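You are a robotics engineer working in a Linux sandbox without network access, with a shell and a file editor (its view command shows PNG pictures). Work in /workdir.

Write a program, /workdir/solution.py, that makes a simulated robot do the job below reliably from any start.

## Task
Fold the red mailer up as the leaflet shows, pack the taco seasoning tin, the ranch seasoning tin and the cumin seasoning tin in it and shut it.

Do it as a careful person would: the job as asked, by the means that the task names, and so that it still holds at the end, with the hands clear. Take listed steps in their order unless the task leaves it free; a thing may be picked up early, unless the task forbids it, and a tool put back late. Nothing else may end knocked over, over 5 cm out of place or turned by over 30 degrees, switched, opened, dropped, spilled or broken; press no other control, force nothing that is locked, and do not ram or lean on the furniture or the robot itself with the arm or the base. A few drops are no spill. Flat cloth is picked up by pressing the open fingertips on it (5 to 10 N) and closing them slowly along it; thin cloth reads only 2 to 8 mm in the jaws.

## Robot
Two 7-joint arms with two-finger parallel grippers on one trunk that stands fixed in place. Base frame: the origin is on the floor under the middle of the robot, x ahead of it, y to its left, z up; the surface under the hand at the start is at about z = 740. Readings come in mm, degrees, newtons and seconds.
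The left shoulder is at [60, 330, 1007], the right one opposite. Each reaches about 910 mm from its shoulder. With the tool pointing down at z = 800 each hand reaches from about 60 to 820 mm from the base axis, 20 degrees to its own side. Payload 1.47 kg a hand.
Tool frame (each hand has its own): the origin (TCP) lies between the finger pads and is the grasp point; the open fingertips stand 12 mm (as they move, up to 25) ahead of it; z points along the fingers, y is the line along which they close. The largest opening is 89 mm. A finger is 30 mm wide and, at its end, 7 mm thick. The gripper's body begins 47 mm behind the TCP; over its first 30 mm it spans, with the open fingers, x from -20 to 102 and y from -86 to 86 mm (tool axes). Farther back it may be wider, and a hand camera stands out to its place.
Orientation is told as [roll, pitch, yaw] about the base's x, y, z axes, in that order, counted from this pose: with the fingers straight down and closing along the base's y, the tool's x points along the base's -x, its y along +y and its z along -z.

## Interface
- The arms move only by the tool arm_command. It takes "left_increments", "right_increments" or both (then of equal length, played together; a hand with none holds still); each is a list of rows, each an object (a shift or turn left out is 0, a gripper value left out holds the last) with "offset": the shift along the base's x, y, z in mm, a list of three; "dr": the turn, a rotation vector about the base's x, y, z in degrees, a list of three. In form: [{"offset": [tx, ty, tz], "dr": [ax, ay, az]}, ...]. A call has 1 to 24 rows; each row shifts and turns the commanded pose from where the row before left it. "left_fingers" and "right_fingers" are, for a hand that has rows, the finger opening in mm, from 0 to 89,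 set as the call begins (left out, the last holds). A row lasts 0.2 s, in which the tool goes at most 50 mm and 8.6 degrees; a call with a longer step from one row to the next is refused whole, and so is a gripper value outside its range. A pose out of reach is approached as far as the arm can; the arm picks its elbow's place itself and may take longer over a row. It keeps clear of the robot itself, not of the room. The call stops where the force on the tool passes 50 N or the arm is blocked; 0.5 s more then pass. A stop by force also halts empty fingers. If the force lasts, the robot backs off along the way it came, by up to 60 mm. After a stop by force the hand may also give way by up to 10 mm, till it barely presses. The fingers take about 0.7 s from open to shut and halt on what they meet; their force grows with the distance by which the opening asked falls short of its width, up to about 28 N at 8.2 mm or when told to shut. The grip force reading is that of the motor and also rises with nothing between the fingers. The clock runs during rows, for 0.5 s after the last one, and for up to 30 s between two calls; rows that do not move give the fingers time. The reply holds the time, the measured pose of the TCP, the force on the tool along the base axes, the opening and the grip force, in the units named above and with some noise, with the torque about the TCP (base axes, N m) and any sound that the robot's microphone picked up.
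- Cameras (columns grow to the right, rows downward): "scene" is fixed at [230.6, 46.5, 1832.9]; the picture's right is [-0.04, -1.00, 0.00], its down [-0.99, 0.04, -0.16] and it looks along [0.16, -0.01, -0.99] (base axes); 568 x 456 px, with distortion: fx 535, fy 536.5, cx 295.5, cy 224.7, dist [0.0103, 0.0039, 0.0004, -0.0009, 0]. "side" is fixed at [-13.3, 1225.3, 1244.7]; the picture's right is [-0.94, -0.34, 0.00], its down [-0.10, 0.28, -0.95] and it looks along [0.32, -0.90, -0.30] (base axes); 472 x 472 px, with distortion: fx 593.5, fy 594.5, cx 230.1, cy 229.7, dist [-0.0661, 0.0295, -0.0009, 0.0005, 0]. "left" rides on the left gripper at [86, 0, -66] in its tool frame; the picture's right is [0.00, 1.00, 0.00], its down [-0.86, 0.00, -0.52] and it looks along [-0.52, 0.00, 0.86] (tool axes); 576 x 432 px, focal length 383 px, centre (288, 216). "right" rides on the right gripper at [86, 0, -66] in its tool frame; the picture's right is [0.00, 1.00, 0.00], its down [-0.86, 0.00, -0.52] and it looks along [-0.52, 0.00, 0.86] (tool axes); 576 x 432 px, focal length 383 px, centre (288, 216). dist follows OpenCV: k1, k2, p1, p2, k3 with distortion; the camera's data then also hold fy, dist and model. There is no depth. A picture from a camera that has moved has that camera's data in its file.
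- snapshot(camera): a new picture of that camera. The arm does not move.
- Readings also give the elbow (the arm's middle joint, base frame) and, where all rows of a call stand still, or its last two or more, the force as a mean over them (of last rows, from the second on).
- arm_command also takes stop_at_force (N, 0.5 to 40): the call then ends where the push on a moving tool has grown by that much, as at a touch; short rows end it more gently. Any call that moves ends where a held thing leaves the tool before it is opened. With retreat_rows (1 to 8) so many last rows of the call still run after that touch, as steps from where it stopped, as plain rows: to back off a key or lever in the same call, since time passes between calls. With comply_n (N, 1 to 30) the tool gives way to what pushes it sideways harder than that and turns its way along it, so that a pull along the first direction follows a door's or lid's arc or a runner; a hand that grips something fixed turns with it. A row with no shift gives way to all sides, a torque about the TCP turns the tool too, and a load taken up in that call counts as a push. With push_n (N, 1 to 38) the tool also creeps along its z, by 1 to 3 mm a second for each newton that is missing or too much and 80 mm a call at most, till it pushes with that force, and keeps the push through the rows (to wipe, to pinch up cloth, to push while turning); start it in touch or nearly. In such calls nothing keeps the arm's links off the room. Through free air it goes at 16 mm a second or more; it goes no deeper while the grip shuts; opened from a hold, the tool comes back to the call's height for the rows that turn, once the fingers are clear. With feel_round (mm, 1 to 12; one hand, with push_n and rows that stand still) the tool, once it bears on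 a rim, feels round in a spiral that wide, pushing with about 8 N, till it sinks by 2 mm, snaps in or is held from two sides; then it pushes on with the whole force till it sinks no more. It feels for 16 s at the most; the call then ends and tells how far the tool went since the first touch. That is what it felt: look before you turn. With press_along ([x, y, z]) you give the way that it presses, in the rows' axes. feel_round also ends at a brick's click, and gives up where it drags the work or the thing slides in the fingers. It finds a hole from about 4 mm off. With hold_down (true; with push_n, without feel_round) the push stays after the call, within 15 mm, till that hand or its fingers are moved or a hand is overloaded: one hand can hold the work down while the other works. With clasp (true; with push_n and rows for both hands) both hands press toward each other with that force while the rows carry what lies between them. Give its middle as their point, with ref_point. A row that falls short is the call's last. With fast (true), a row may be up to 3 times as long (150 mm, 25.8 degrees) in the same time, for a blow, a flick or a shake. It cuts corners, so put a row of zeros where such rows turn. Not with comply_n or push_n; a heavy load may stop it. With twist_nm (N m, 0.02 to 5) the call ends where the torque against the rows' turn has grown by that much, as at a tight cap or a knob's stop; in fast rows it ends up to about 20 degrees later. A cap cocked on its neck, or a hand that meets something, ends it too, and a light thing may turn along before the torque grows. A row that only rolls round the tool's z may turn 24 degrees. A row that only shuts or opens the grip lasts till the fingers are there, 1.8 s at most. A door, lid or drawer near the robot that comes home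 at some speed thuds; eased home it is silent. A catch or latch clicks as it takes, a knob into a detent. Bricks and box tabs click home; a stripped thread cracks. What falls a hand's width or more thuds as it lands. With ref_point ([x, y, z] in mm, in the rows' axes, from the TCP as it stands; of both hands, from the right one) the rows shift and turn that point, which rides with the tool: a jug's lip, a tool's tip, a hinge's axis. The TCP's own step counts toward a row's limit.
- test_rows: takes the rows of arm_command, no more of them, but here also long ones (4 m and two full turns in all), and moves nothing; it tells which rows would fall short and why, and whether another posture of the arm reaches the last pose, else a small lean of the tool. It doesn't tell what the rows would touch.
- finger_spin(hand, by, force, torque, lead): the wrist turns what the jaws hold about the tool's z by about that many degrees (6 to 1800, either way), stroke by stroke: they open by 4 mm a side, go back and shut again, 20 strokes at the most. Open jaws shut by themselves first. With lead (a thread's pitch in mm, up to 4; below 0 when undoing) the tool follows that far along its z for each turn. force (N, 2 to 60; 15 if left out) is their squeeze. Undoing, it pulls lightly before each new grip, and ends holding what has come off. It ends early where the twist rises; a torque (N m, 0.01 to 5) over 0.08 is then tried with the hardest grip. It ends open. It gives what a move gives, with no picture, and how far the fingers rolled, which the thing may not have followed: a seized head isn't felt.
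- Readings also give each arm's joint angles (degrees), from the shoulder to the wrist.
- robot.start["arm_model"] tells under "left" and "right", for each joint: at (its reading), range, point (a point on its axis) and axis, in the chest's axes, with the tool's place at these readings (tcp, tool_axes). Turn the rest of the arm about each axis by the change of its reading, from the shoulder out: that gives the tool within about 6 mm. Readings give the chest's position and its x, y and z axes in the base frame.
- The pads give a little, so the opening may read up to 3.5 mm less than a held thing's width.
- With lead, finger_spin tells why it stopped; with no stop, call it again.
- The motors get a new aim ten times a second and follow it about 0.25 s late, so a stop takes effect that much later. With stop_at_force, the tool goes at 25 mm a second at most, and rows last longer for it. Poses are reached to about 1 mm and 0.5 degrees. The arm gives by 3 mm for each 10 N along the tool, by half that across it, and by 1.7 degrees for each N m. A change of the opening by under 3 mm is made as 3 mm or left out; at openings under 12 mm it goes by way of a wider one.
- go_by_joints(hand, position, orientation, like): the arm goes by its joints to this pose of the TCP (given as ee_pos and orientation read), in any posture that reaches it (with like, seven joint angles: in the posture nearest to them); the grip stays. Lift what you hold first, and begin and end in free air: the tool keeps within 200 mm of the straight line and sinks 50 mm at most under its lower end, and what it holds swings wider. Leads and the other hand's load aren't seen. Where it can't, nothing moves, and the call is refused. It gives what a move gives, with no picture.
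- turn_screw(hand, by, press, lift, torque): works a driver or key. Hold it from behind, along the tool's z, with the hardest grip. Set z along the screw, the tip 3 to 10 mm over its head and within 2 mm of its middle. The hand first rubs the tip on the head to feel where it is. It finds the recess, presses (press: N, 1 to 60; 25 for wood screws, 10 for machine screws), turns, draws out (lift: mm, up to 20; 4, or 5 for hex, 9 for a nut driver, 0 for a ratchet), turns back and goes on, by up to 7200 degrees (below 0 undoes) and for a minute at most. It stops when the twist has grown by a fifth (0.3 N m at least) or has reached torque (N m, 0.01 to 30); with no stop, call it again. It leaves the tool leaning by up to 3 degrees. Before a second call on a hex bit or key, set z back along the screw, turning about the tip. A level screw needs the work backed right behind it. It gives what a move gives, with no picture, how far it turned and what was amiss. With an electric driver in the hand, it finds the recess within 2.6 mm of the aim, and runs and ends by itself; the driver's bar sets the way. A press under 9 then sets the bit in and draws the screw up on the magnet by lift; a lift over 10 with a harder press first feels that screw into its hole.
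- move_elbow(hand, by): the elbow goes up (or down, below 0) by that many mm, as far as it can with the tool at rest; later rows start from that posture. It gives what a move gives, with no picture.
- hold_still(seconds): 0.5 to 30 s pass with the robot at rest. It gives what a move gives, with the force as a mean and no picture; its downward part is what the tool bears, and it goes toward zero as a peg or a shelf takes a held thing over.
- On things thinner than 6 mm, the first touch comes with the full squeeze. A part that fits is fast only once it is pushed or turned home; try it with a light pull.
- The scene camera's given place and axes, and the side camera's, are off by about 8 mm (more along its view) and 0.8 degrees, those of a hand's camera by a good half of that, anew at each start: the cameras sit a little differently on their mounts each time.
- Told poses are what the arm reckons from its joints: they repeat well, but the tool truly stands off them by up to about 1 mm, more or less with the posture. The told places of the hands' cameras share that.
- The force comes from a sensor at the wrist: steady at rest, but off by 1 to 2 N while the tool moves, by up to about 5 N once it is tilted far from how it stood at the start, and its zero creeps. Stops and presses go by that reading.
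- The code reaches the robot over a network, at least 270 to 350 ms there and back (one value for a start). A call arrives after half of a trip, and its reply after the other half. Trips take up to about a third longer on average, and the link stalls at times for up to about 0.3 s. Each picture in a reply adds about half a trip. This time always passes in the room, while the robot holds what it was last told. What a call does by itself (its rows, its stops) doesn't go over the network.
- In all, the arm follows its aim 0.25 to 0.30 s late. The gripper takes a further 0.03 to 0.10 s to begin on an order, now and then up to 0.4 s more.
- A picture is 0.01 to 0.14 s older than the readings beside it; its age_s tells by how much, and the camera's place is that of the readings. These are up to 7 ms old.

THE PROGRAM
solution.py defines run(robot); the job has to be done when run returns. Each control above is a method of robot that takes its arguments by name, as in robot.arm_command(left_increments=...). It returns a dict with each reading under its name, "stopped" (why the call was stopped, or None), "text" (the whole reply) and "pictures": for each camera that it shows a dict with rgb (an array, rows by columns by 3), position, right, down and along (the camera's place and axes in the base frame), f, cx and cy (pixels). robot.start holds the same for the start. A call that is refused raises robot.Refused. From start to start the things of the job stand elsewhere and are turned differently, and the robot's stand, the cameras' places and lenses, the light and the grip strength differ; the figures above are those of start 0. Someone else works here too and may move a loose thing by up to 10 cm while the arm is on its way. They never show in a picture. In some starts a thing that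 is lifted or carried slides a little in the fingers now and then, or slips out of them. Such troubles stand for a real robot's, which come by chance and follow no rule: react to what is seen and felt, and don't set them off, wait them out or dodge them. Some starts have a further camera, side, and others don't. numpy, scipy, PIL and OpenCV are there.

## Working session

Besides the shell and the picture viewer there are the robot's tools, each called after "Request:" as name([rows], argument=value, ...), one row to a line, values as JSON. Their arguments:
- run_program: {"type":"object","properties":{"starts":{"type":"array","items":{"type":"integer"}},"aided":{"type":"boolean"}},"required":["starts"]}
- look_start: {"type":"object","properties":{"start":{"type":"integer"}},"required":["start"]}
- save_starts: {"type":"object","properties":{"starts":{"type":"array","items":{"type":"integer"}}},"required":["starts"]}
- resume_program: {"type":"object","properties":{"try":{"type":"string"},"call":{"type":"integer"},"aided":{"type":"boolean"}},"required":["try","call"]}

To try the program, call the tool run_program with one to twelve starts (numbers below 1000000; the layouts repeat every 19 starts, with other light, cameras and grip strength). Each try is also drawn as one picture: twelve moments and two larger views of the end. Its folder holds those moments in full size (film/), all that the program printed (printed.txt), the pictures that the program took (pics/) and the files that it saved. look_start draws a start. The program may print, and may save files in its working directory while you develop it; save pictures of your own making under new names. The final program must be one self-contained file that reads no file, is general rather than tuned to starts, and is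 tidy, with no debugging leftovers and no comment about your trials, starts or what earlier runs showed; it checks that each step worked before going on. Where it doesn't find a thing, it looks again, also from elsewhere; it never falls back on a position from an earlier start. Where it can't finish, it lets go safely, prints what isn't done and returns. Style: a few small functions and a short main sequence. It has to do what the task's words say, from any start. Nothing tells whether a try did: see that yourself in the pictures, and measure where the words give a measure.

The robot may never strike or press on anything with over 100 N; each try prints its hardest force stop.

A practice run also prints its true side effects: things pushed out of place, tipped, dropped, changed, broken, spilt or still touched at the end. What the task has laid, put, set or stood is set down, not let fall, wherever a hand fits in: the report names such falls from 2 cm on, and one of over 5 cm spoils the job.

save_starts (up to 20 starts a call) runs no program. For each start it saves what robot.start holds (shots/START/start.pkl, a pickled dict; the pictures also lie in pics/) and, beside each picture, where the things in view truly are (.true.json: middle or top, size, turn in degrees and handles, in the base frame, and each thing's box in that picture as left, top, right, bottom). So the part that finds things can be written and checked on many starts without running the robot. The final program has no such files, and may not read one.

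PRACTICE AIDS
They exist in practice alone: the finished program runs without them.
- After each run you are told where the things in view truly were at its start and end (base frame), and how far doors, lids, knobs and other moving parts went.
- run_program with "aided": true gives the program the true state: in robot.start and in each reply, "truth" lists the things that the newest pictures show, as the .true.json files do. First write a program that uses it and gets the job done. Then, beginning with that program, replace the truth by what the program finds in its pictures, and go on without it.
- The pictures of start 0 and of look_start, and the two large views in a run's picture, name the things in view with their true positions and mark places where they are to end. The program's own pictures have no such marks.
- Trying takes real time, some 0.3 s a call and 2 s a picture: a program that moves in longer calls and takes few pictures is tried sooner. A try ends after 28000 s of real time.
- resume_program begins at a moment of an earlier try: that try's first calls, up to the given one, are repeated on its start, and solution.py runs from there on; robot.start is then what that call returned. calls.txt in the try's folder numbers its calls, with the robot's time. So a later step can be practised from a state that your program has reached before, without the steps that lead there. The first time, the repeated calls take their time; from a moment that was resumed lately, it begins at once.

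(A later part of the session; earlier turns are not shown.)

```bash
cd /workdir && cat steps.py && cat e.py
```

```text
HINGE = 1.5
HALF_V, WALL = 61.5, 63.
PAD = 15.5          # half the width of a finger


def park(hand):
    return np.r_[380, -330 * hand.side, TABLE + 260, -90 * hand.side, 0, 0]


def raised(q, dz):
    return q + vec(0, 0, dz, 0, 0, 0)


def moved(q, d):
    return q + np.r_[d, 0, 0, 0]


def at_height(q, z):
    return raised(q, max(0, TABLE + z - q[2]))


def travel(hand, q, z=120, opening=None, via=()):
    hand.free(at_height(hand.aim, z), *via, at_height(q, z), raised(q, 8), q, opening=opening)


def bearing(hand, newton):
    """The shift of aim that makes a hand bear down with so much more force."""
    return -(Z + .3 * unit((hand.aim[:3] - hand.shoulder) * [1, 1, 0])) * newton / STIFF


def press(bot, hands, newton, gap=5, mm=4, zero=None):
    """Bear on the card that lies gap below the fingertips."""
    zero = {h: h.force() if zero is None else zero for h in hands}
    bot.move({h: [raised(h.aim, -gap), moved(raised(h.aim, -gap), bearing(h, .9 * newton))] for h in hands}, mm, rest=1)
    for _ in range(3):
        miss = {h: h.force() - zero[h] - Z * newton for h in hands}
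        if all(np.abs(m).max() < 3 + .05 * newton for m in miss.values()):
            break
        bot.move({h: [moved(h.aim, bearing(h, -miss[h][2]) + miss[h] * [1, 1, 0] / STIFF)] for h in hands}, 4, rest=1)
    log(bot, 'press', *hands)


def let_up(bot, hands, height=30):
    bot.free({h: [np.r_[h.tip(), h.aim[3:]], np.r_[h.tip() + Z * 4, h.aim[3:]], np.r_[h.tip() + Z * height, h.aim[3:]]] for h in hands}, mm=25)


def drag(bot, goal):
    box, hands = bot.box, list(bot.hands.values())
    middle = vec(0, 25, 0)
    angle = wrap(goal.yaw - box.yaw)

    def spot(hand, t):
        az = -90 * hand.side + angle * (t - .5)
        centre = box.point(middle) * (1 - t) + goal.point(middle) * t
        return np.r_[centre + 130 * vec(*cs(az), 0), az + 30 * hand.side, 0, 0]
    bot.free({h: [at_height(h.aim, 50), raised(spot(h, 0), 50), raised(spot(h, 0), 8)] for h in hands}, opening=0, rest=2)
    press(bot, hands, 6)
    n = max(abs(angle) / 4, np.linalg.norm(goal.origin - box.origin) / 12, 2)
    try:
        bot.move({h: [h.aim + spot(h, t) - spot(h, 0) for t in steps(0, 1.2, 1 / n)] for h in hands}, rest=1)
    except Stopped:
        pass
    let_up(bot, hands, 50)


def bite(hand, q, n, newton, holder=None):
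    """Push the fingers' narrow side along n on the edge of a flat panel, which they would just touch at q."""
    travel(hand, moved(q, Z * 4 - n * 8), opening=0, z=50)
    zero = hand.force()
    hand.go(raised(hand.aim, -5), moved(hand.aim, n * 5 - Z * 5), mm=3)
    ahead, goals = 2 + newton / STIFF, {holder: [moved(holder.aim, -n * newton / 2 / STIFF)]} if holder else {}
    for _ in range(7):
        hand.bot.move({hand: [moved(hand.aim, n * ahead + Z * ((hand.force() - zero)[2] - 1.5) / STIFF)], **goals}, 3, rest=1)
        log(hand.bot, 'push', *hand.bot.hands.values())
        ahead, goals = (newton + .4 * max(0, (hand.force() - zero)[2]) + (hand.force() - zero) @ n) / STIFF, {}
        if ahead < .8 and (hand.force() - zero)[2] < 6:
            break


def hold(bot, side, spot, az, opening=0, newton=26, z=100, lean=(0, 0)):
    hand = bot.hands[side]
    travel(hand, bot.box.pose(pose((*spot, 8 + abs(lean[0]) / 10), az, lean)), opening=opening, z=z)
    press(bot, [hand], newton)
    true_box(bot)


def crease_back(bot, newton=9):
    holder, hand = bot.hands[LEFT], bot.hands[RIGHT]
    f = bot.box
    bot.free({hand: [f.pose(pose((150, 0, 60), 270)), f.pose(pose((26, -146, 50), 270))], holder: [f.pose(pose((-150, 60, 60), 90)), f.pose(pose((-100, 98, 50), 90))]}, opening=0)
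    hold(bot, LEFT, (0, 98), 90, z=30, lean=(-16, 0))
    f = bot.box

    def edge(a):
        c, s = cs(a)
        lean = np.interp(a, [22, 60], [0, 28])
        v = HALF_V - 186 * c - np.interp(a, [25, 50], [0, newton / STIFF]) - 14 * np.tan(np.radians(lean))
        return f.pose(pose((26, v, 186 * s - np.interp(a, [0, 25, 55], [0, 3, 14])), 270, (0, -lean), (0, PAD, 0)))
    bite(hand, edge(0), f.axes @ Y, newton, holder)
    lead = (hand.aim - edge(0))[:3]
    hand.go(*[moved(edge(a), lead) for a in np.r_[steps(0, 10, 1), steps(10, 76, 2.8)]])
    log(bot, 'lifted', hand, holder)
    hand.free(*map(edge, steps(76, 38, 5.5)), moved(edge(38), f.axes @ Y * -50), mm=20)
    log(bot, 'creased', hand, holder)
    return ang(bot, 'back wall') > 20


def fold_front(bot, most=126):
    holder, hand, f = bot.hands[LEFT], bot.hands[RIGHT], bot.box
    ramp = lambda v, z, u=26: f.pose(pose((u, v, z), 270, (0, -32), (0, PAD, 0)))
    hand.free(ramp(-150, 100), ramp(-140, 24), ramp(-107, 24))
    let_up(bot, [holder], 50)
    holder.free(f.pose(pose((12, 15, 55), 165)), f.pose(pose((12, 15, 42), 165)))
    zero = holder.force()
    holder.go(f.pose(pose((12, 15, 28), 165)), f.pose(pose((12, 10, 8), 165)), mm=4)
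    press(bot, [holder], 23, zero=zero)
    log(bot, 'down', hand, holder)

    def front(a):
        c, s = cs(a)
        r = np.interp(a, [35, 75], [WALL, WALL - 12])
        q = ramp(-HALF_V - r * c - HINGE * s + np.interp(a, [35, 60], [6, 0]), HINGE + r * s - np.interp(a, [35, 60], [12, 0]), np.interp(a, [60, 120], [26, 70]))
        return raised(q, np.interp(a, [100, 135], [0, 9]))
    hand.go(*map(front, steps(35, most, 7)), mm=15, rest=3)
    log(bot, 'front', hand, holder)
    hand.free(*map(front, steps(most, 50, 15)), ramp(-125, 60, 70), f.pose(pose((130, -90, 130), 270)), f.pose(pose((280, 100, 130), 250)), f.pose(pose((280, 130, 130), 0)), f.pose(pose((260, 200, 110), 0, (40, 0))))
    log(bot, 'front set', hand)
    return True


def fold_back(bot, most=143, wait=0):
    hand, holder = bot.hands[RIGHT], bot.hands[LEFT]
    let_up(bot, [holder], 90)
    hold(bot, LEFT, (-213, 0), 180, opening=80, newton=24, z=90)
    f = bot.box

    def edge(a):
        c, s = cs(a)
        r = np.interp(a, [80, 105], [242, 228])
        return f.pose(pose((72, HALF_V + r * c + 9, r * s - np.interp(a, [25, 60, 90, 120], [24, 12, 8, -12])), 0, (40, 0)))

    def face(r, a):
        c, s = cs(a)
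        return f.pose(pose((70, HALF_V + r * c + HINGE * s, HINGE + r * s - HINGE * c), 0, (0, 18), (0, -6, 0)))
    hand.free(moved(edge(22), f.axes @ vec(110, 8, 0)), moved(edge(22), f.axes @ vec(0, 8, 0)))
    hand.go(*map(edge, steps(22, 124, 6)), face(170, 122), face(110, 121), face(60, 120), *[face(60, a) for a in steps(120, most, 5)], mm=28, rest=1)
    log(bot, 'back max', hand, holder)
    for k in range(0, wait, 30):
        bot.last = bot.robot.hold_still(seconds=min(30, wait - k)); bot.note()
        log(bot, 'back max', hand, holder)
    hand.free(face(60, 120), face(110, 120), face(170, 120), *map(edge, steps(124, 70, 8)), f.pose(pose((230, 130, 190), 0, (30, 0))), mm=32)
    log(bot, 'back set', hand)


def grip_front(bot):
    hand, f = bot.hands[RIGHT], bot.box
    at = lambda u, v, z: f.pose(pose((u, v, z), 0, (10, 0)))
    hand.free(at(200, -75, 130), at(70, -75, 100), at(70, -75, 40), at(70, -HALF_V, 26), opening=70)
    hand.go(hand.aim, opening=0, rest=2)
    log(bot, 'gripped %.1f' % hand.read('width'), *bot.hands.values())


def push_ear(hand, before, way, after):
    hand.free(*before, way[0], opening=0)
    hand.go(*way[1:], mm=13, rest=8)
    log(hand.bot, 'ear', *hand.bot.hands.values())
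    hand.free(*way[:3:-1][1:], *after, mm=25)
    log(hand.bot, 'ear set', hand)


def fold_ears(bot, side, fully=True):
    f, hand = bot.box.seen_from(side), bot.hands[side]
    at = lambda u, v, z, out=0, back=0: f.pose(pose((u, v, z), 0, (out, back)))
    behind = 90 if fully else 112
    back = [at(163, behind, 24, 36), at(161, 66, 22, 36), at(153, 44, 20, 36), at(136, 25, 18, 32), at(112, 13, 16, 20)]
    back += [at(96, 10, 14, 8, -3), at(80, 12, 13, 0, -6), at(68, 24, 12, 0, -12), at(66, 42, 12, 0, -20)] if fully else [at(98, 8, 14, 8), at(88, 6, 14)]
    front = [at(142, -92, 20), at(142, -62, 18), at(136, -40, 16), at(118, -28, 14), at(100, -24, 14, 0, 6), at(84, -27, 13, 0, 12), at(68, -37, 12, 0, 18)]
    push_ear(hand, [at(215, 20, 60, 20), at(220, behind, 34, 36)], back, [at(150, -5, 30, 15)])
    push_ear(hand, [at(185, -40, 40), at(185, -92, 24)], front, [at(150, -10, 30)])


def settle(hand, zero, newton):
    """Make a gripping hand bear straight down with this force."""
    for _ in range(3):
        miss = hand.force() - zero - Z * newton
        if np.abs(miss).max() < 2.5:
            break
        hand.go(moved(hand.aim, miss / STIFF * [.8, .8, 1]), mm=4, rest=1)
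        log(hand.bot, 'settle', *hand.bot.hands.values())


def pinch_ears(bot, side):
    f, hand = bot.box.seen_from(side), bot.hands[side]
    at = lambda u, v, z, az=270: f.pose(pose((u, v, z), az, (0, -4)))
    hand.free(at(270, -20, 70, 0), at(270, -20, 90, 180), at(170, -10, 105, 245), at(100, 5, 105), opening=0)
    hand.free(at(100, 5, 30), opening=76)
    zero = hand.force()
    hand.go(hand.aim, opening=0, rest=2)
    hand.go(moved(at(100, 3, 8), bearing(hand, 20) * [1, 1, 0]), mm=4, rest=1)
    for _ in range(6):
        height = hand.tip()[2]
        hand.go(raised(hand.aim, -4), rest=1)
        log(bot, 'pulled %.1f' % hand.read('width'), *bot.hands.values())
        if height - hand.tip()[2] < 1.6 or (hand.force() - zero)[2] > 36:
            break
    settle(hand, zero, 14)


def ease_walls(bot, side, zero, rise=2.5):
    hand, helper, f = bot.hands[side], bot.hands[-side], bot.box.seen_from(-side)
    at = lambda u, z: f.pose(pose((u, 0, z), 270))
    travel(helper, at(18, 9), z=90, opening=0)
    helper_zero = helper.force()
    press(bot, [helper], 26)
    settle(hand, zero, 2)
    low = hand.tip()[2]
    for _ in range(5):
        miss = low + rise - hand.tip()[2]
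        if miss < .3:
            break
        hand.go(raised(hand.aim, miss + max(0, (hand.force() - zero)[2] + 3.5) / STIFF), mm=2, rest=1)
        log(bot, 'eased', *bot.hands.values())
    hand.go(raised(hand.aim, ((hand.force() - zero)[2] - 3) / STIFF), mm=3, rest=1)
    let_up(bot, [helper], 80)
    true_box(bot); f = bot.box.seen_from(-side)
    helper.free(at(100, 82), at(100, 30), at(100, 7), opening=44)
    helper.go(at(100, 1.5), opening=20, mm=2, rest=2)
    log(bot, 'straddled', *bot.hands.values())
    helper.go(helper.aim, opening=0, rest=2)
    log(bot, 'pinched', *bot.hands.values())
    settle(helper, helper_zero, 20)


def finish_ear(bot, side):
    f, hand = bot.box.seen_from(side), bot.hands[side]
    at = lambda u, v, z, lean: f.pose(pose((u, v, z), 270, (0, -lean)))
    way = [at(100, 6, 16, 3), at(85, 11, 16, 4), at(68, 9, 15, 5), at(54, 16, 14, 9), at(43, 25, 13, 14), at(41, 30, 12, 17)]
    hand.free(np.r_[hand.tip(), hand.aim[3:]], way[0], opening=30, rest=2)
    hand.go(*way[1:], mm=12, rest=8)
    log(bot, 'ear', *bot.hands.values())
    hand.free(*way[4:1:-1], at(72, 9, 85, 4), mm=25)
    log(bot, 'ear set', hand)


def lean_lid(bot, side):
    f, hand = bot.box.seen_from(side), bot.hands[side]
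    at = lambda u, v, z: f.pose(pose((u, v, z), 270, (0, -25)))
    hand.free(at_height(hand.aim, 100), f.pose(pose((190, -40, 120), 0)), f.pose(pose((190, -40, 120), 180)), at(120, 0, 125), at(66, 35, 125), opening=0)
    hand.go(at(66, 60, 122), at(66, 82, 116), mm=15, rest=2)
    log(bot, 'lid back', hand)
    hand.free(at(66, 30, 125), f.pose(pose((50, 0, 100), 270)))
    log(bot, 'lid set', hand)


def fold_side(bot, side, newton=10, v=-8):
    f, hand, holder = bot.box.seen_from(side), bot.hands[side], bot.hands[-side]
    corner = lambda u, z, lean=0: f.pose(pose((u, v, z), 180, (lean, 0), (-PAD, 0, 0)))
    middle = lambda u, z, az=270: f.pose(pose((u, v, z), az))
    hand.free(at_height(hand.aim, 90), f.pose(pose((262, v, 90), 180)), opening=0)
    held_at = holder.tip()
    bite(hand, corner(235, 0), -f.axes @ X, newton)
    f.origin = f.origin + f.axes @ X * (f.local(hand.tip())[0] - PAD - 234.3)
    held_at = holder.tip()
    lead = (hand.aim - corner(235, 0))[:3] @ f.axes
    print('shift', bot.box.local(f.origin), lead)
    anchor = f.origin - held_at

    def follow():
        f.origin = f.origin + (holder.tip() + anchor - f.origin) * [1, 1, 0]

    def edge(a):
        c, s = cs(a)
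        return corner(170 + (65 + lead[0]) * c, (65 - newton / STIFF * min(1, a / 45)) * s + lead[2] * c)
    hand.go(*map(edge, np.r_[steps(0, 12, 3), steps(12, 44, 4)]))
    log(bot, 'peeled', *bot.hands.values())
    hand.go(*map(edge, steps(44, 56, 6)), rest=1)
    log(bot, 'rising', *bot.hands.values())
    hand.free(corner(222, 62), corner(246, 45, 10), corner(246, 11, 18), mm=25)
    log(bot, 'round', *bot.hands.values())
    hand.go(corner(228, 12, 20), corner(223, 19, 30), corner(219, 28, 38), corner(213, 41, 45), corner(204, 56, 45), mm=10)
    log(bot, 'lifted', *bot.hands.values())

    def arc(a):
        c, s = cs(a)
        r = np.interp(a, [28, 90], [114, 100])
        return corner(103.3 + r * c, HINGE + r * s, np.interp(a, [28, 50, 80, 95], [45, 32, 10, 0]))
    hand.go(*map(arc, steps(28, 84, 7)), rest=1)
    log(bot, 'rising', *bot.hands.values())
    hand.free(*map(arc, steps(84, 42, 14)), corner(215, 50, 38), corner(205, 23, 37), mm=28)
    log(bot, 'round', *bot.hands.values())
    follow()
    way = [corner(150, 23, 38), corner(133, 33, 32), corner(120, 52, 25), corner(110, 70, 25), corner(103, 76.5, 25)]
    for part in ([way] if side == LEFT else [[q] for q in way]):
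        hand.go(*part, mm=12)
        log(bot, 'up', *bot.hands.values())
    end = lambda u, z, lean: f.pose(pose((u, v, z), 180, (lean, 0)))
    for way in ([corner(88, 76, 28), end(91, 61, 30)], [end(97, 68, 15), end(94, 70, 0), middle(90, 70, 225), middle(88, 70)]):
        follow()
        hand.go(*way, mm=5, rest=1)
        follow()
        log(bot, 'crease %.1f' % ((f.local(hand.tip()) - (103.3, 0, 64.6)) @ vec(.5, 0, .866)), *bot.hands.values())
    palm = lambda z, lean=27: f.pose(pose((99.5, 8, z), 270, (0, -lean)))

    def step(opening, *way, mm=8):
        try:
            hand.go(*way, opening=opening, mm=mm, rest=1 + 2 * (opening < 12))
        except Stopped as why:
            pass
        log(bot, 'roll %.1f' % hand.read('width'), *bot.hands.values())

    def bear(newton):
        for _ in range(5):
            miss = newton - (hand.force() - zero)[2]
            if miss < 3:
                break
            step(hand.opening, moved(hand.aim, bearing(hand, min(miss, 12)) * ([1, 1, 1] if miss < newton - 3 else [0, 0, 1])))
    zero = hand.force()
    for opening, way in ((76, [(88, 73), (92, 74), (95, 74), (95, 74), (95, 54)]), (52, [(83, 54), (83, 46), (89, 38)]), (40, [(89, 38), (91, 28), (94, 24)]), (26, [(94, 24), (97, 24)]), (0, [(100, 24)])):
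        step(opening, *[middle(*p) for p in way])
    follow()
    step(15, palm(22), palm(14))
    bot.clicks = 0
    for newton in (18, 20, 24, 28):
        bear(newton)
        if bot.clicks < 2:
            step(0, hand.aim)
            step(15, hand.aim)
        if bot.clicks >= 2:
            break
    hand.free(np.r_[hand.tip(), hand.aim[3:]], f.pose(pose((100, 0, 30), 270)), opening=22)
    log(bot, 'locked', *bot.hands.values())
    return bot.clicks >= 2


def clamp_wall(bot, side):
    hand, f = bot.hands[side], bot.box.seen_from(side)
    zero = hand.force()
    hand.go(f.pose(pose((100, 0, 7), 270)))
    hand.go(f.pose(pose((100, 0, 1.5), 270)), opening=18, mm=2, rest=2)
    hand.go(hand.aim, opening=0, rest=2)
    log(bot, 'clamped %.1f' % hand.read('width'), *bot.hands.values())
    settle(hand, zero, 20)


def pack(bot, side, tin, spot):
    hand = bot.hands[side]
    grasp = Frame(*tin, bot.box.yaw, side).pose(pose((0, 0, 20), 180, (-12, 0)))
    place = bot.box.seen_from(side).pose(pose((*spot, 23.5), 270, (0, -12)))
    aside = bot.box.seen_from(side).pose(pose((290, -20, 130), 180))
    hand.free(at_height(hand.aim, 130), aside, raised(grasp, 110), raised(grasp, 30), grasp, opening=76)
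    empty = hand.force()
    hand.go(raised(hand.aim, 0), opening=44, rest=3)
    log(bot, 'tin %.1f' % hand.read('width'), hand)
    hand.free(raised(grasp, 100), rest=3)
    print('weight', hand.force() - empty)
    hand.free(aside, bot.box.seen_from(side).pose(pose((100, -30, 125), 270, (0, -12))), raised(place, 100), raised(place, 12))
    hand.go(place, mm=4, rest=1)
    log(bot, 'tin down %.1f' % hand.read('width'), hand)
    hand.go(hand.aim, opening=55, rest=2)
    hand.free(raised(place, 100), bot.box.seen_from(side).pose(pose((100, -30, 125), 270, (0, -12))))


def tuck_pose(f, lid, tuck, u=20, r=10):
    (c, s), (c2, s2) = cs(lid), cs(lid + tuck)
    return f.pose(pose((u, HALF_V - 119.6 * s - r * s2, 64.4 + 119.6 * c + r * c2), 180, (0, -(lid + tuck))))


def pinch_tuck(bot, side):
    hand, f = bot.hands[side], bot.box.seen_from(side)
    at = lambda u, v, z: f.pose(pose((u, v, z), 180))
    hand.free(at_height(hand.aim, 270), at(20, 80, 270), at(20, 80, 200), opening=76)
    hand.free(tuck_pose(f, 0, 0), opening=30)
    hand.go(hand.aim, opening=0, rest=2)
    log(bot, 'tuck held %.1f' % hand.read('width'), hand)


def fold_wing(bot, side):
    hand, f = bot.hands[side], bot.box.seen_from(side)
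    at = lambda u, ahead: f.pose(pose((u, HALF_V - ahead + 18, 140), 0, (50, 0)))
    hand.free(f.pose(pose((200, -20, 150), 0, (25, 0))), at(195, -32), at(136, -28), opening=36)
    for way in ([at(132, 0), at(126, 18)], [at(112, 28), at(92, 28)], [at(62, 28), at(62, 21)]):
        hand.go(*way, mm=12, rest=1)
        log(bot, 'wing', *bot.hands.values())
    hand.go(hand.aim, opening=12, rest=4)
    log(bot, 'wing pinched %.1f' % hand.read('width'), *bot.hands.values())
    hand.free(at(62, 21), at(62, 28), at(100, 28), at(160, 28), opening=36, mm=20)
    log(bot, 'wing set', *bot.hands.values())


def hold_top(bot, side, newton=16):
    hand, f = bot.hands[side], bot.box.seen_from(side)
    at = lambda u, z, az=90, lean=40: f.pose(pose((u, -25, z), az, (lean, 0), (7, 0, 0)))
    hand.free(at(190, 150, 0, 25), at(170, 110), at(101.5, 85), at(101.5, 71), opening=0)
    press(bot, [hand], newton)


def fold_tuck(bot, side):
    hand, f = bot.hands[side], bot.box.seen_from(side)
    for way in ([(-10, 20), (-20, 40)], [(-30, 60), (-38, 80)], [(-42, 93), (-46, 106)]):
        hand.go(*[tuck_pose(f, *q) for q in way], mm=12, rest=1)
        log(bot, 'tuck', *bot.hands.values())
    hand.go(*[tuck_pose(f, *q) for q in ((-38, 90), (-30, 72), (-22, 55))], mm=12)
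    hand.free(tuck_pose(f, -22, 55), tuck_pose(f, -22, 55, r=75), opening=30)
    log(bot, 'tuck set', *bot.hands.values())


def shut_lid(bot, side, opening=74, u=-10):
    hand, f = bot.hands[side], bot.box.seen_from(side)
    along = lambda a: vec(-cs(a)[1], cs(a)[0])
    hinge = vec(HALF_V, 64.4)

    def by_rear(lid, s, lean, off=0):
        rear = hinge + s * along(lid) + (HINGE + off) * along(lid - 90)
        return f.pose(pose((u, *(rear + opening / 2 * along(90 - lean))), 0, (0, lean)))

    def astride(lid, tuck, r):
        front = hinge + 119.6 * along(lid) + r * along(lid + tuck) + HINGE * along(lid + tuck - 90)
        d = front - hinge - HINGE * along(lid - 90)
        s = d @ along(lid) - np.sqrt(opening ** 2 - (d @ along(lid + 90)) ** 2)
        return by_rear(lid, s, 90 - heading((d - s * along(lid))[::-1] * [1, -1]))
    hand.free(at_height(hand.aim, 250), raised(by_rear(-25, 108, 0, 12), 85), by_rear(-25, 108, 0, 12), opening=opening)
    for way in ([by_rear(a, 108, np.interp(a, [-5, 25], [0, 25])) for a in (-20, -10, 0, 10, 20)], [by_rear(30, 100, 25), by_rear(38, 90, 22)],
                [astride(42, 58, 50), astride(43, 70, 48)], [astride(44, 82, 46), astride(45, 94, 44)], [astride(46, 104, 42), astride(48, 112, 40)],
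                [astride(54, 112, 40), astride(60, 112, 39)], [astride(66, 110, 37)]):
        hand.go(*way, mm=10, rest=1)
        log(bot, 'lid', *bot.hands.values())
    snap(bot, 'side') if 'side' in bot.robot.start['pictures'] else None
    other = bot.hands[-side]
    other.free(np.r_[other.tip(), other.aim[3:]], moved(raised(other.aim, 30), f.axes @ X * -30))
    opening = 89
    hand.go(by_rear(68, 45, -12), by_rear(76, 45, -8), by_rear(84, 45, -4), opening=opening, mm=6, rest=1)
    log(bot, 'lid', *bot.hands.values())
    hand.free(raised(hand.aim, 50), mm=15)
    log(bot, 'lid free', *bot.hands.values())
    hand.free(f.pose(pose((0, -40, 115), 0)), opening=0, rest=2)
    hand.go(f.pose(pose((0, -44, 72), 0)), mm=8, rest=1)
    log(bot, 'lid', hand)
    for z in (66, 62, 58):
        hand.go(f.pose(pose((0, -44, z), 0)), mm=3, rest=2)
        log(bot, 'lid', hand)
    hand.free(raised(hand.aim, 60), mm=10)
    log(bot, 'lid free', hand)


def let_go(bot, side):
    hand = bot.hands[side]
    hand.free(hand.aim, hand.aim, raised(hand.aim, 90), opening=36)


def run(robot):
    bot = Bot(robot)
    left, right = bot.hands[LEFT], bot.hands[RIGHT]
    true_box(bot); x = int(bot.box.origin[0])
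    bot.free({h: [at_height(h.aim, 200), park(h)] for h in (left, right)})
    edge = {448: 268, 385: 282, 394: 230, 348: 185, 512: 330, 350: 185, 433: 268, 443: 330, 481: 305}[x]
    goal = Frame(edge + (113 if edge >= 290 else 165), 0, -90)
    for _ in range(3):
        if np.linalg.norm(goal.origin - bot.box.origin) < 15 and abs(wrap(goal.yaw - bot.box.yaw)) < 3.5:
            break
        drag(bot, goal)
        true_box(bot)
    if not crease_back(bot) or not fold_front(bot):
        return
    fold_back(bot, wait={512: 60, 481: 30, 448: 10}.get(x, 0))
    grip_front(bot)
    let_up(bot, [left], 50)
    true_box(bot)
    fold_ears(bot, LEFT, 3 * (x != 481))
    fold_side(bot, LEFT)
    let_go(bot, RIGHT)
    log(bot, 'end', left, right)
    snap(bot); snap(bot, 'right')


def run(robot):
    bot = Bot(robot)
    left, right = bot.hands[LEFT], bot.hands[RIGHT]
    true_box(bot)
    lean_lid(bot, RIGHT)
    true_box(bot)
    ease_walls(bot, LEFT, vec(0, 0, 0))
    true_box(bot)
    finish_ear(bot, LEFT)
    true_box(bot)
    if not fold_side(bot, LEFT):
        return
    true_box(bot)
    clamp_wall(bot, LEFT)
    true_box(bot)
    finish_ear(bot, RIGHT)
    true_box(bot)
    if not fold_side(bot, RIGHT):
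        return
    let_go(bot, LEFT)
    right.free(raised(right.aim, 100), park(right))
    snap(bot)
    true_box(bot)
    for side, tin, spot in ((LEFT, (744, 251), (-36, 26)), (LEFT, (614, 229), (36, 26)), (RIGHT, (521, -308), (0, -19))):
        if side == RIGHT:
            left.free(park(left))
        pack(bot, side, tin, spot)
    right.free(bot.box.pose(pose((250, -40, 170), 0)))
    snap(bot)
    true_box(bot)
    print('PACKED')
    finish(bot)


def finish(bot):
    left, right = bot.hands[LEFT], bot.hands[RIGHT]
    pinch_tuck(bot, LEFT)
    fold_wing(bot, RIGHT)
    left.free(left.aim, raised(left.aim, 70), moved(raised(left.aim, 70), vec(0, 220, 0)), opening=30)
    right.free(bot.box.pose(pose((190, 60, 270), 0)))
    log(bot, 'handed', left, right)
    true_box(bot)
    pinch_tuck(bot, RIGHT)
    fold_wing(bot, LEFT)
    true_box(bot)
    hold_top(bot, LEFT)
    fold_tuck(bot, RIGHT)
    true_box(bot)
    shut_lid(bot, RIGHT)
    bot.free({h: [at_height(h.aim, 200), park(h)] for h in (right,)})
    bot.last = bot.robot.hold_still(seconds=3); snap(bot)
    log(bot, 'end', left, right)
```

```bash
cd /workdir && cat tools.py && cat fake.py && cat t3.py && cat f.sh m.sh && ls runs | tail -50
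```

```text
import json,cv2,numpy as np
def load(path):
    c=json.load(open(path.replace('.png','.json')))
    c={k:(np.array(v) if isinstance(v,list) else v) for k,v in c.items()}
    c['rgb']=cv2.imread(path)[:,:,::-1].copy()
    return c
def project(c,P):
    d=np.asarray(P,float)-c['position']
    z=d@c['along']; x=d@c['right']/z; y=d@c['down']/z
    if 'dist' in c:
        k1,k2,p1,p2,k3=c['dist']; r2=x*x+y*y; g=1+r2*(k1+r2*(k2+r2*k3))
        x,y=x*g+2*p1*x*y+p2*(r2+2*x*x), y*g+p1*(r2+2*y*y)+2*p2*x*y
    return np.stack([c['cx']+c['f']*x,c['cy']+c.get('fy',c['f'])*y],-1)
def ortho(c,org,yaw,ur,vr,z,s):
    u,v=np.meshgrid(np.arange(ur[0],ur[1],1/s),np.arange(vr[1],vr[0],-1/s))
    a=np.radians(yaw)
    P=np.stack([org[0]+u*np.cos(a)-v*np.sin(a),org[1]+u*np.sin(a)+v*np.cos(a),u*0+z],-1)
    q=project(c,P).astype(np.float32)
    return cv2.remap(c['rgb'],q[...,0],q[...,1],cv2.INTER_CUBIC)
def mosaic(paths,out,cols=3,scale=1,rot=False):
    ims=[cv2.imread(p) for p in paths]
    if rot: ims=[i[::-1,::-1] for i in ims]
    h=max(i.shape[0] for i in ims); w=max(i.shape[1] for i in ims)
    ims=[np.pad(i,((0,h-i.shape[0]),(0,w-i.shape[1]),(0,0))) for i in ims]
    for i,p in zip(ims,paths): cv2.putText(i,p.split('/')[-1][:-4],(4,16),0,.55,(0,255,255),1)
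    while len(ims)%cols: ims.append(np.zeros_like(ims[0]))
    m=np.vstack([np.hstack(ims[k:k+cols]) for k in range(0,len(ims),cols)])
    cv2.imwrite(out,cv2.resize(m,None,fx=scale,fy=scale,interpolation=cv2.INTER_AREA if scale<1 else cv2.INTER_CUBIC))
"""kinematic dry run: checks row limits, reach and joint limits"""
import pickle,sys,json,numpy as np
from scipy.spatial.transform import Rotation as Rot
import lib
class Refused(Exception): pass
class Fake:
    Refused=Refused
    def __init__(s,n,box=None):
        s.start=pickle.load(open(f'shots/{n}/start.pkl','rb')); s.st=dict(s.start); s.t=0; s.n=0
        s.st['truth']=json.load(open(f'shots/{n}/pics/000_scene.true.json'))['things']
        for t in s.st['truth']:
            if 'now' in t: t['now']=0.
        s.st['truth']+=[{'name':'red mailer back wall',"now":60},{'name':'red mailer front wall',"now":60}]
        if box: s.st['truth'][0].update(centre=[*box[:2],741],yaw=box[2])
        s.start=dict(s.st); s.q={h:np.array(s.st[h+'_joint angles']) for h in('left','right')}; s.mind=1e9
    def arm_command(s,**k):
        s.n+=1; txt=[]; n=max(len(k.get(h+'_increments',[])) for h in s.q); assert 1<=n<=24
        dmin=1e9
        for i in range(n):
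            for h in s.q:
                if h+'_increments' not in k: continue
                r=k[h+'_increments'][i]
                assert np.linalg.norm(r['offset'])<=50 and np.linalg.norm(r['dr'])<=8.6,(s.n,r)
                p=np.array(s.st[h+'_ee_pos'])+r['offset']; R=Rot.from_rotvec(r['dr'],degrees=True).as_matrix()@lib.ori2R(s.st[h+'_orientation'])
                s.st[h+'_ee_pos']=p; s.st[h+'_orientation']=lib.R2ori(R)
                s.q[h],e=lib.ik(h,p,R,s.q[h],12)
                q=s.q[h]
                if (abs(q[6])>168 or abs(q[5])<12 or q[3]>177) and not txt: txt.append(f'{h} near limit row {i} {p.round()} {q.round()}')
                if e>3 and not txt: txt.append(f'{h} short {e:.0f} row {i} {p.round()} {s.q[h].round()}')
            P={h:lib.fk(h,s.q[h])[2] for h in s.q}
            seg=lambda P:np.vstack([np.linspace(P[3],P[4],8),np.linspace(P[4],P[6],4)])
            dmin=min(dmin,np.linalg.norm(seg(P['left'])[:,None]-seg(P['right'])[None],axis=2).min())
        if dmin<128: txt.append(f'arms {dmin:.0f} '+' '.join(str(P[h][[3,4,6]].round().astype(int).tolist()) for h in P))
        for h in s.q:
            if h+'_fingers' in k: s.st[h+'_width']=k[h+'_fingers']
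            s.st[h+'_joint angles']=list(s.q[h])
        s.t+=n*.2+.9; s.st.update(t=s.t,text='\n'.join(txt),stopped=None); return dict(s.st)
    def snapshot(s,camera): s.t+=.5; return dict(s.st,pictures={camera:s.start['pictures'].get(camera)})
    def hold_still(s,seconds): s.t+=seconds; return dict(s.st)
if __name__=='__main__':
    import solution
    solution.log=lambda b,tag,*h: print(tag,'%.0f'%b.last['t'],end='; ')
    solution.press=lambda b,hs,n,gap=5,*a,**k: [h.shift(-solution.Z*gap) for h in hs]
    solution.run(Fake(int(sys.argv[1]),eval(sys.argv[2]) if len(sys.argv)>2 else None))
import sys,numpy as np,fake,solution as S
S.log=lambda b,tag,*h: print(tag,end='; ')
S.bite=lambda h,q,n,N,holder=None: h.go(S.raised(q,30),q)
S.press=lambda b,hs,n,gap=5,*a,**k: [h.shift(-S.Z*gap) for h in hs]
S.settle=lambda *a: 0
_fs=S.fold_side
S.fold_side=lambda *a: _fs(*a) or True
for n,x in((0,350),(2,443)):
    r=fake.Fake(n,(x,0,-90)); bot=S.Bot(r); S.true_box(bot)
    bot.free({h:[S.park(h)] for h in bot.hands.values()})
    bot.hands[-1].free(bot.box.seen_from(-1).pose(S.pose((100,5,30),180)),bot.box.seen_from(-1).pose(S.pose((100,5,6),270)))
    bot.hands[1].free(bot.box.pose(S.pose((150,-10,30),0)))
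    r.start=dict(r.st); S.run(r); print()
for a in "0 (350,0,-90)" "2 (443,0,-90)"; do python3 fake.py $a | sed 's/   TEXT/\nTEXT/g' | grep -v "^$" | cut -c1-${1:-170}; echo; done
#!/bin/bash
# m.sh [cols] [scale] [pattern] [run]: mosaic of the program's own pictures in the last run
d=${4:-$(ls -d runs/* | tail -1)}
python3 -c "
from tools import *
import glob,re
p=[x for x in sorted(glob.glob('$d/pics/*.png')) if '/000_' not in x and re.search('${3:-.}',x.split('/')[-1])]
print([x.split('/')[-1][:-4] for x in p]); mosaic(p,'v/a.png',${1:-3},${2:-0.8})"
016_start2
016_start4
017_start11
017_start2
017_start4
018_start1
018_start11
019_start1
019_start11
019_start4
020_start1
020_start11
020_start14
020_start4
021_start1
021_start11
021_start14
022_start0
022_start1
022_start11
023_start0
023_start1
023_start11
024_start0
025_start0
026_start0
026_start11
026_start2
027_start11
027_start2
027_start4
028_start11
029_start11
030_start11
031_start11
032_start11
033_start11
034_start11
035_start11
036_start11
037_start11
038_start11
039_start11
040_start11
041_start11
042_start11
043_start11
044_start11
045_start11
046_start11
```

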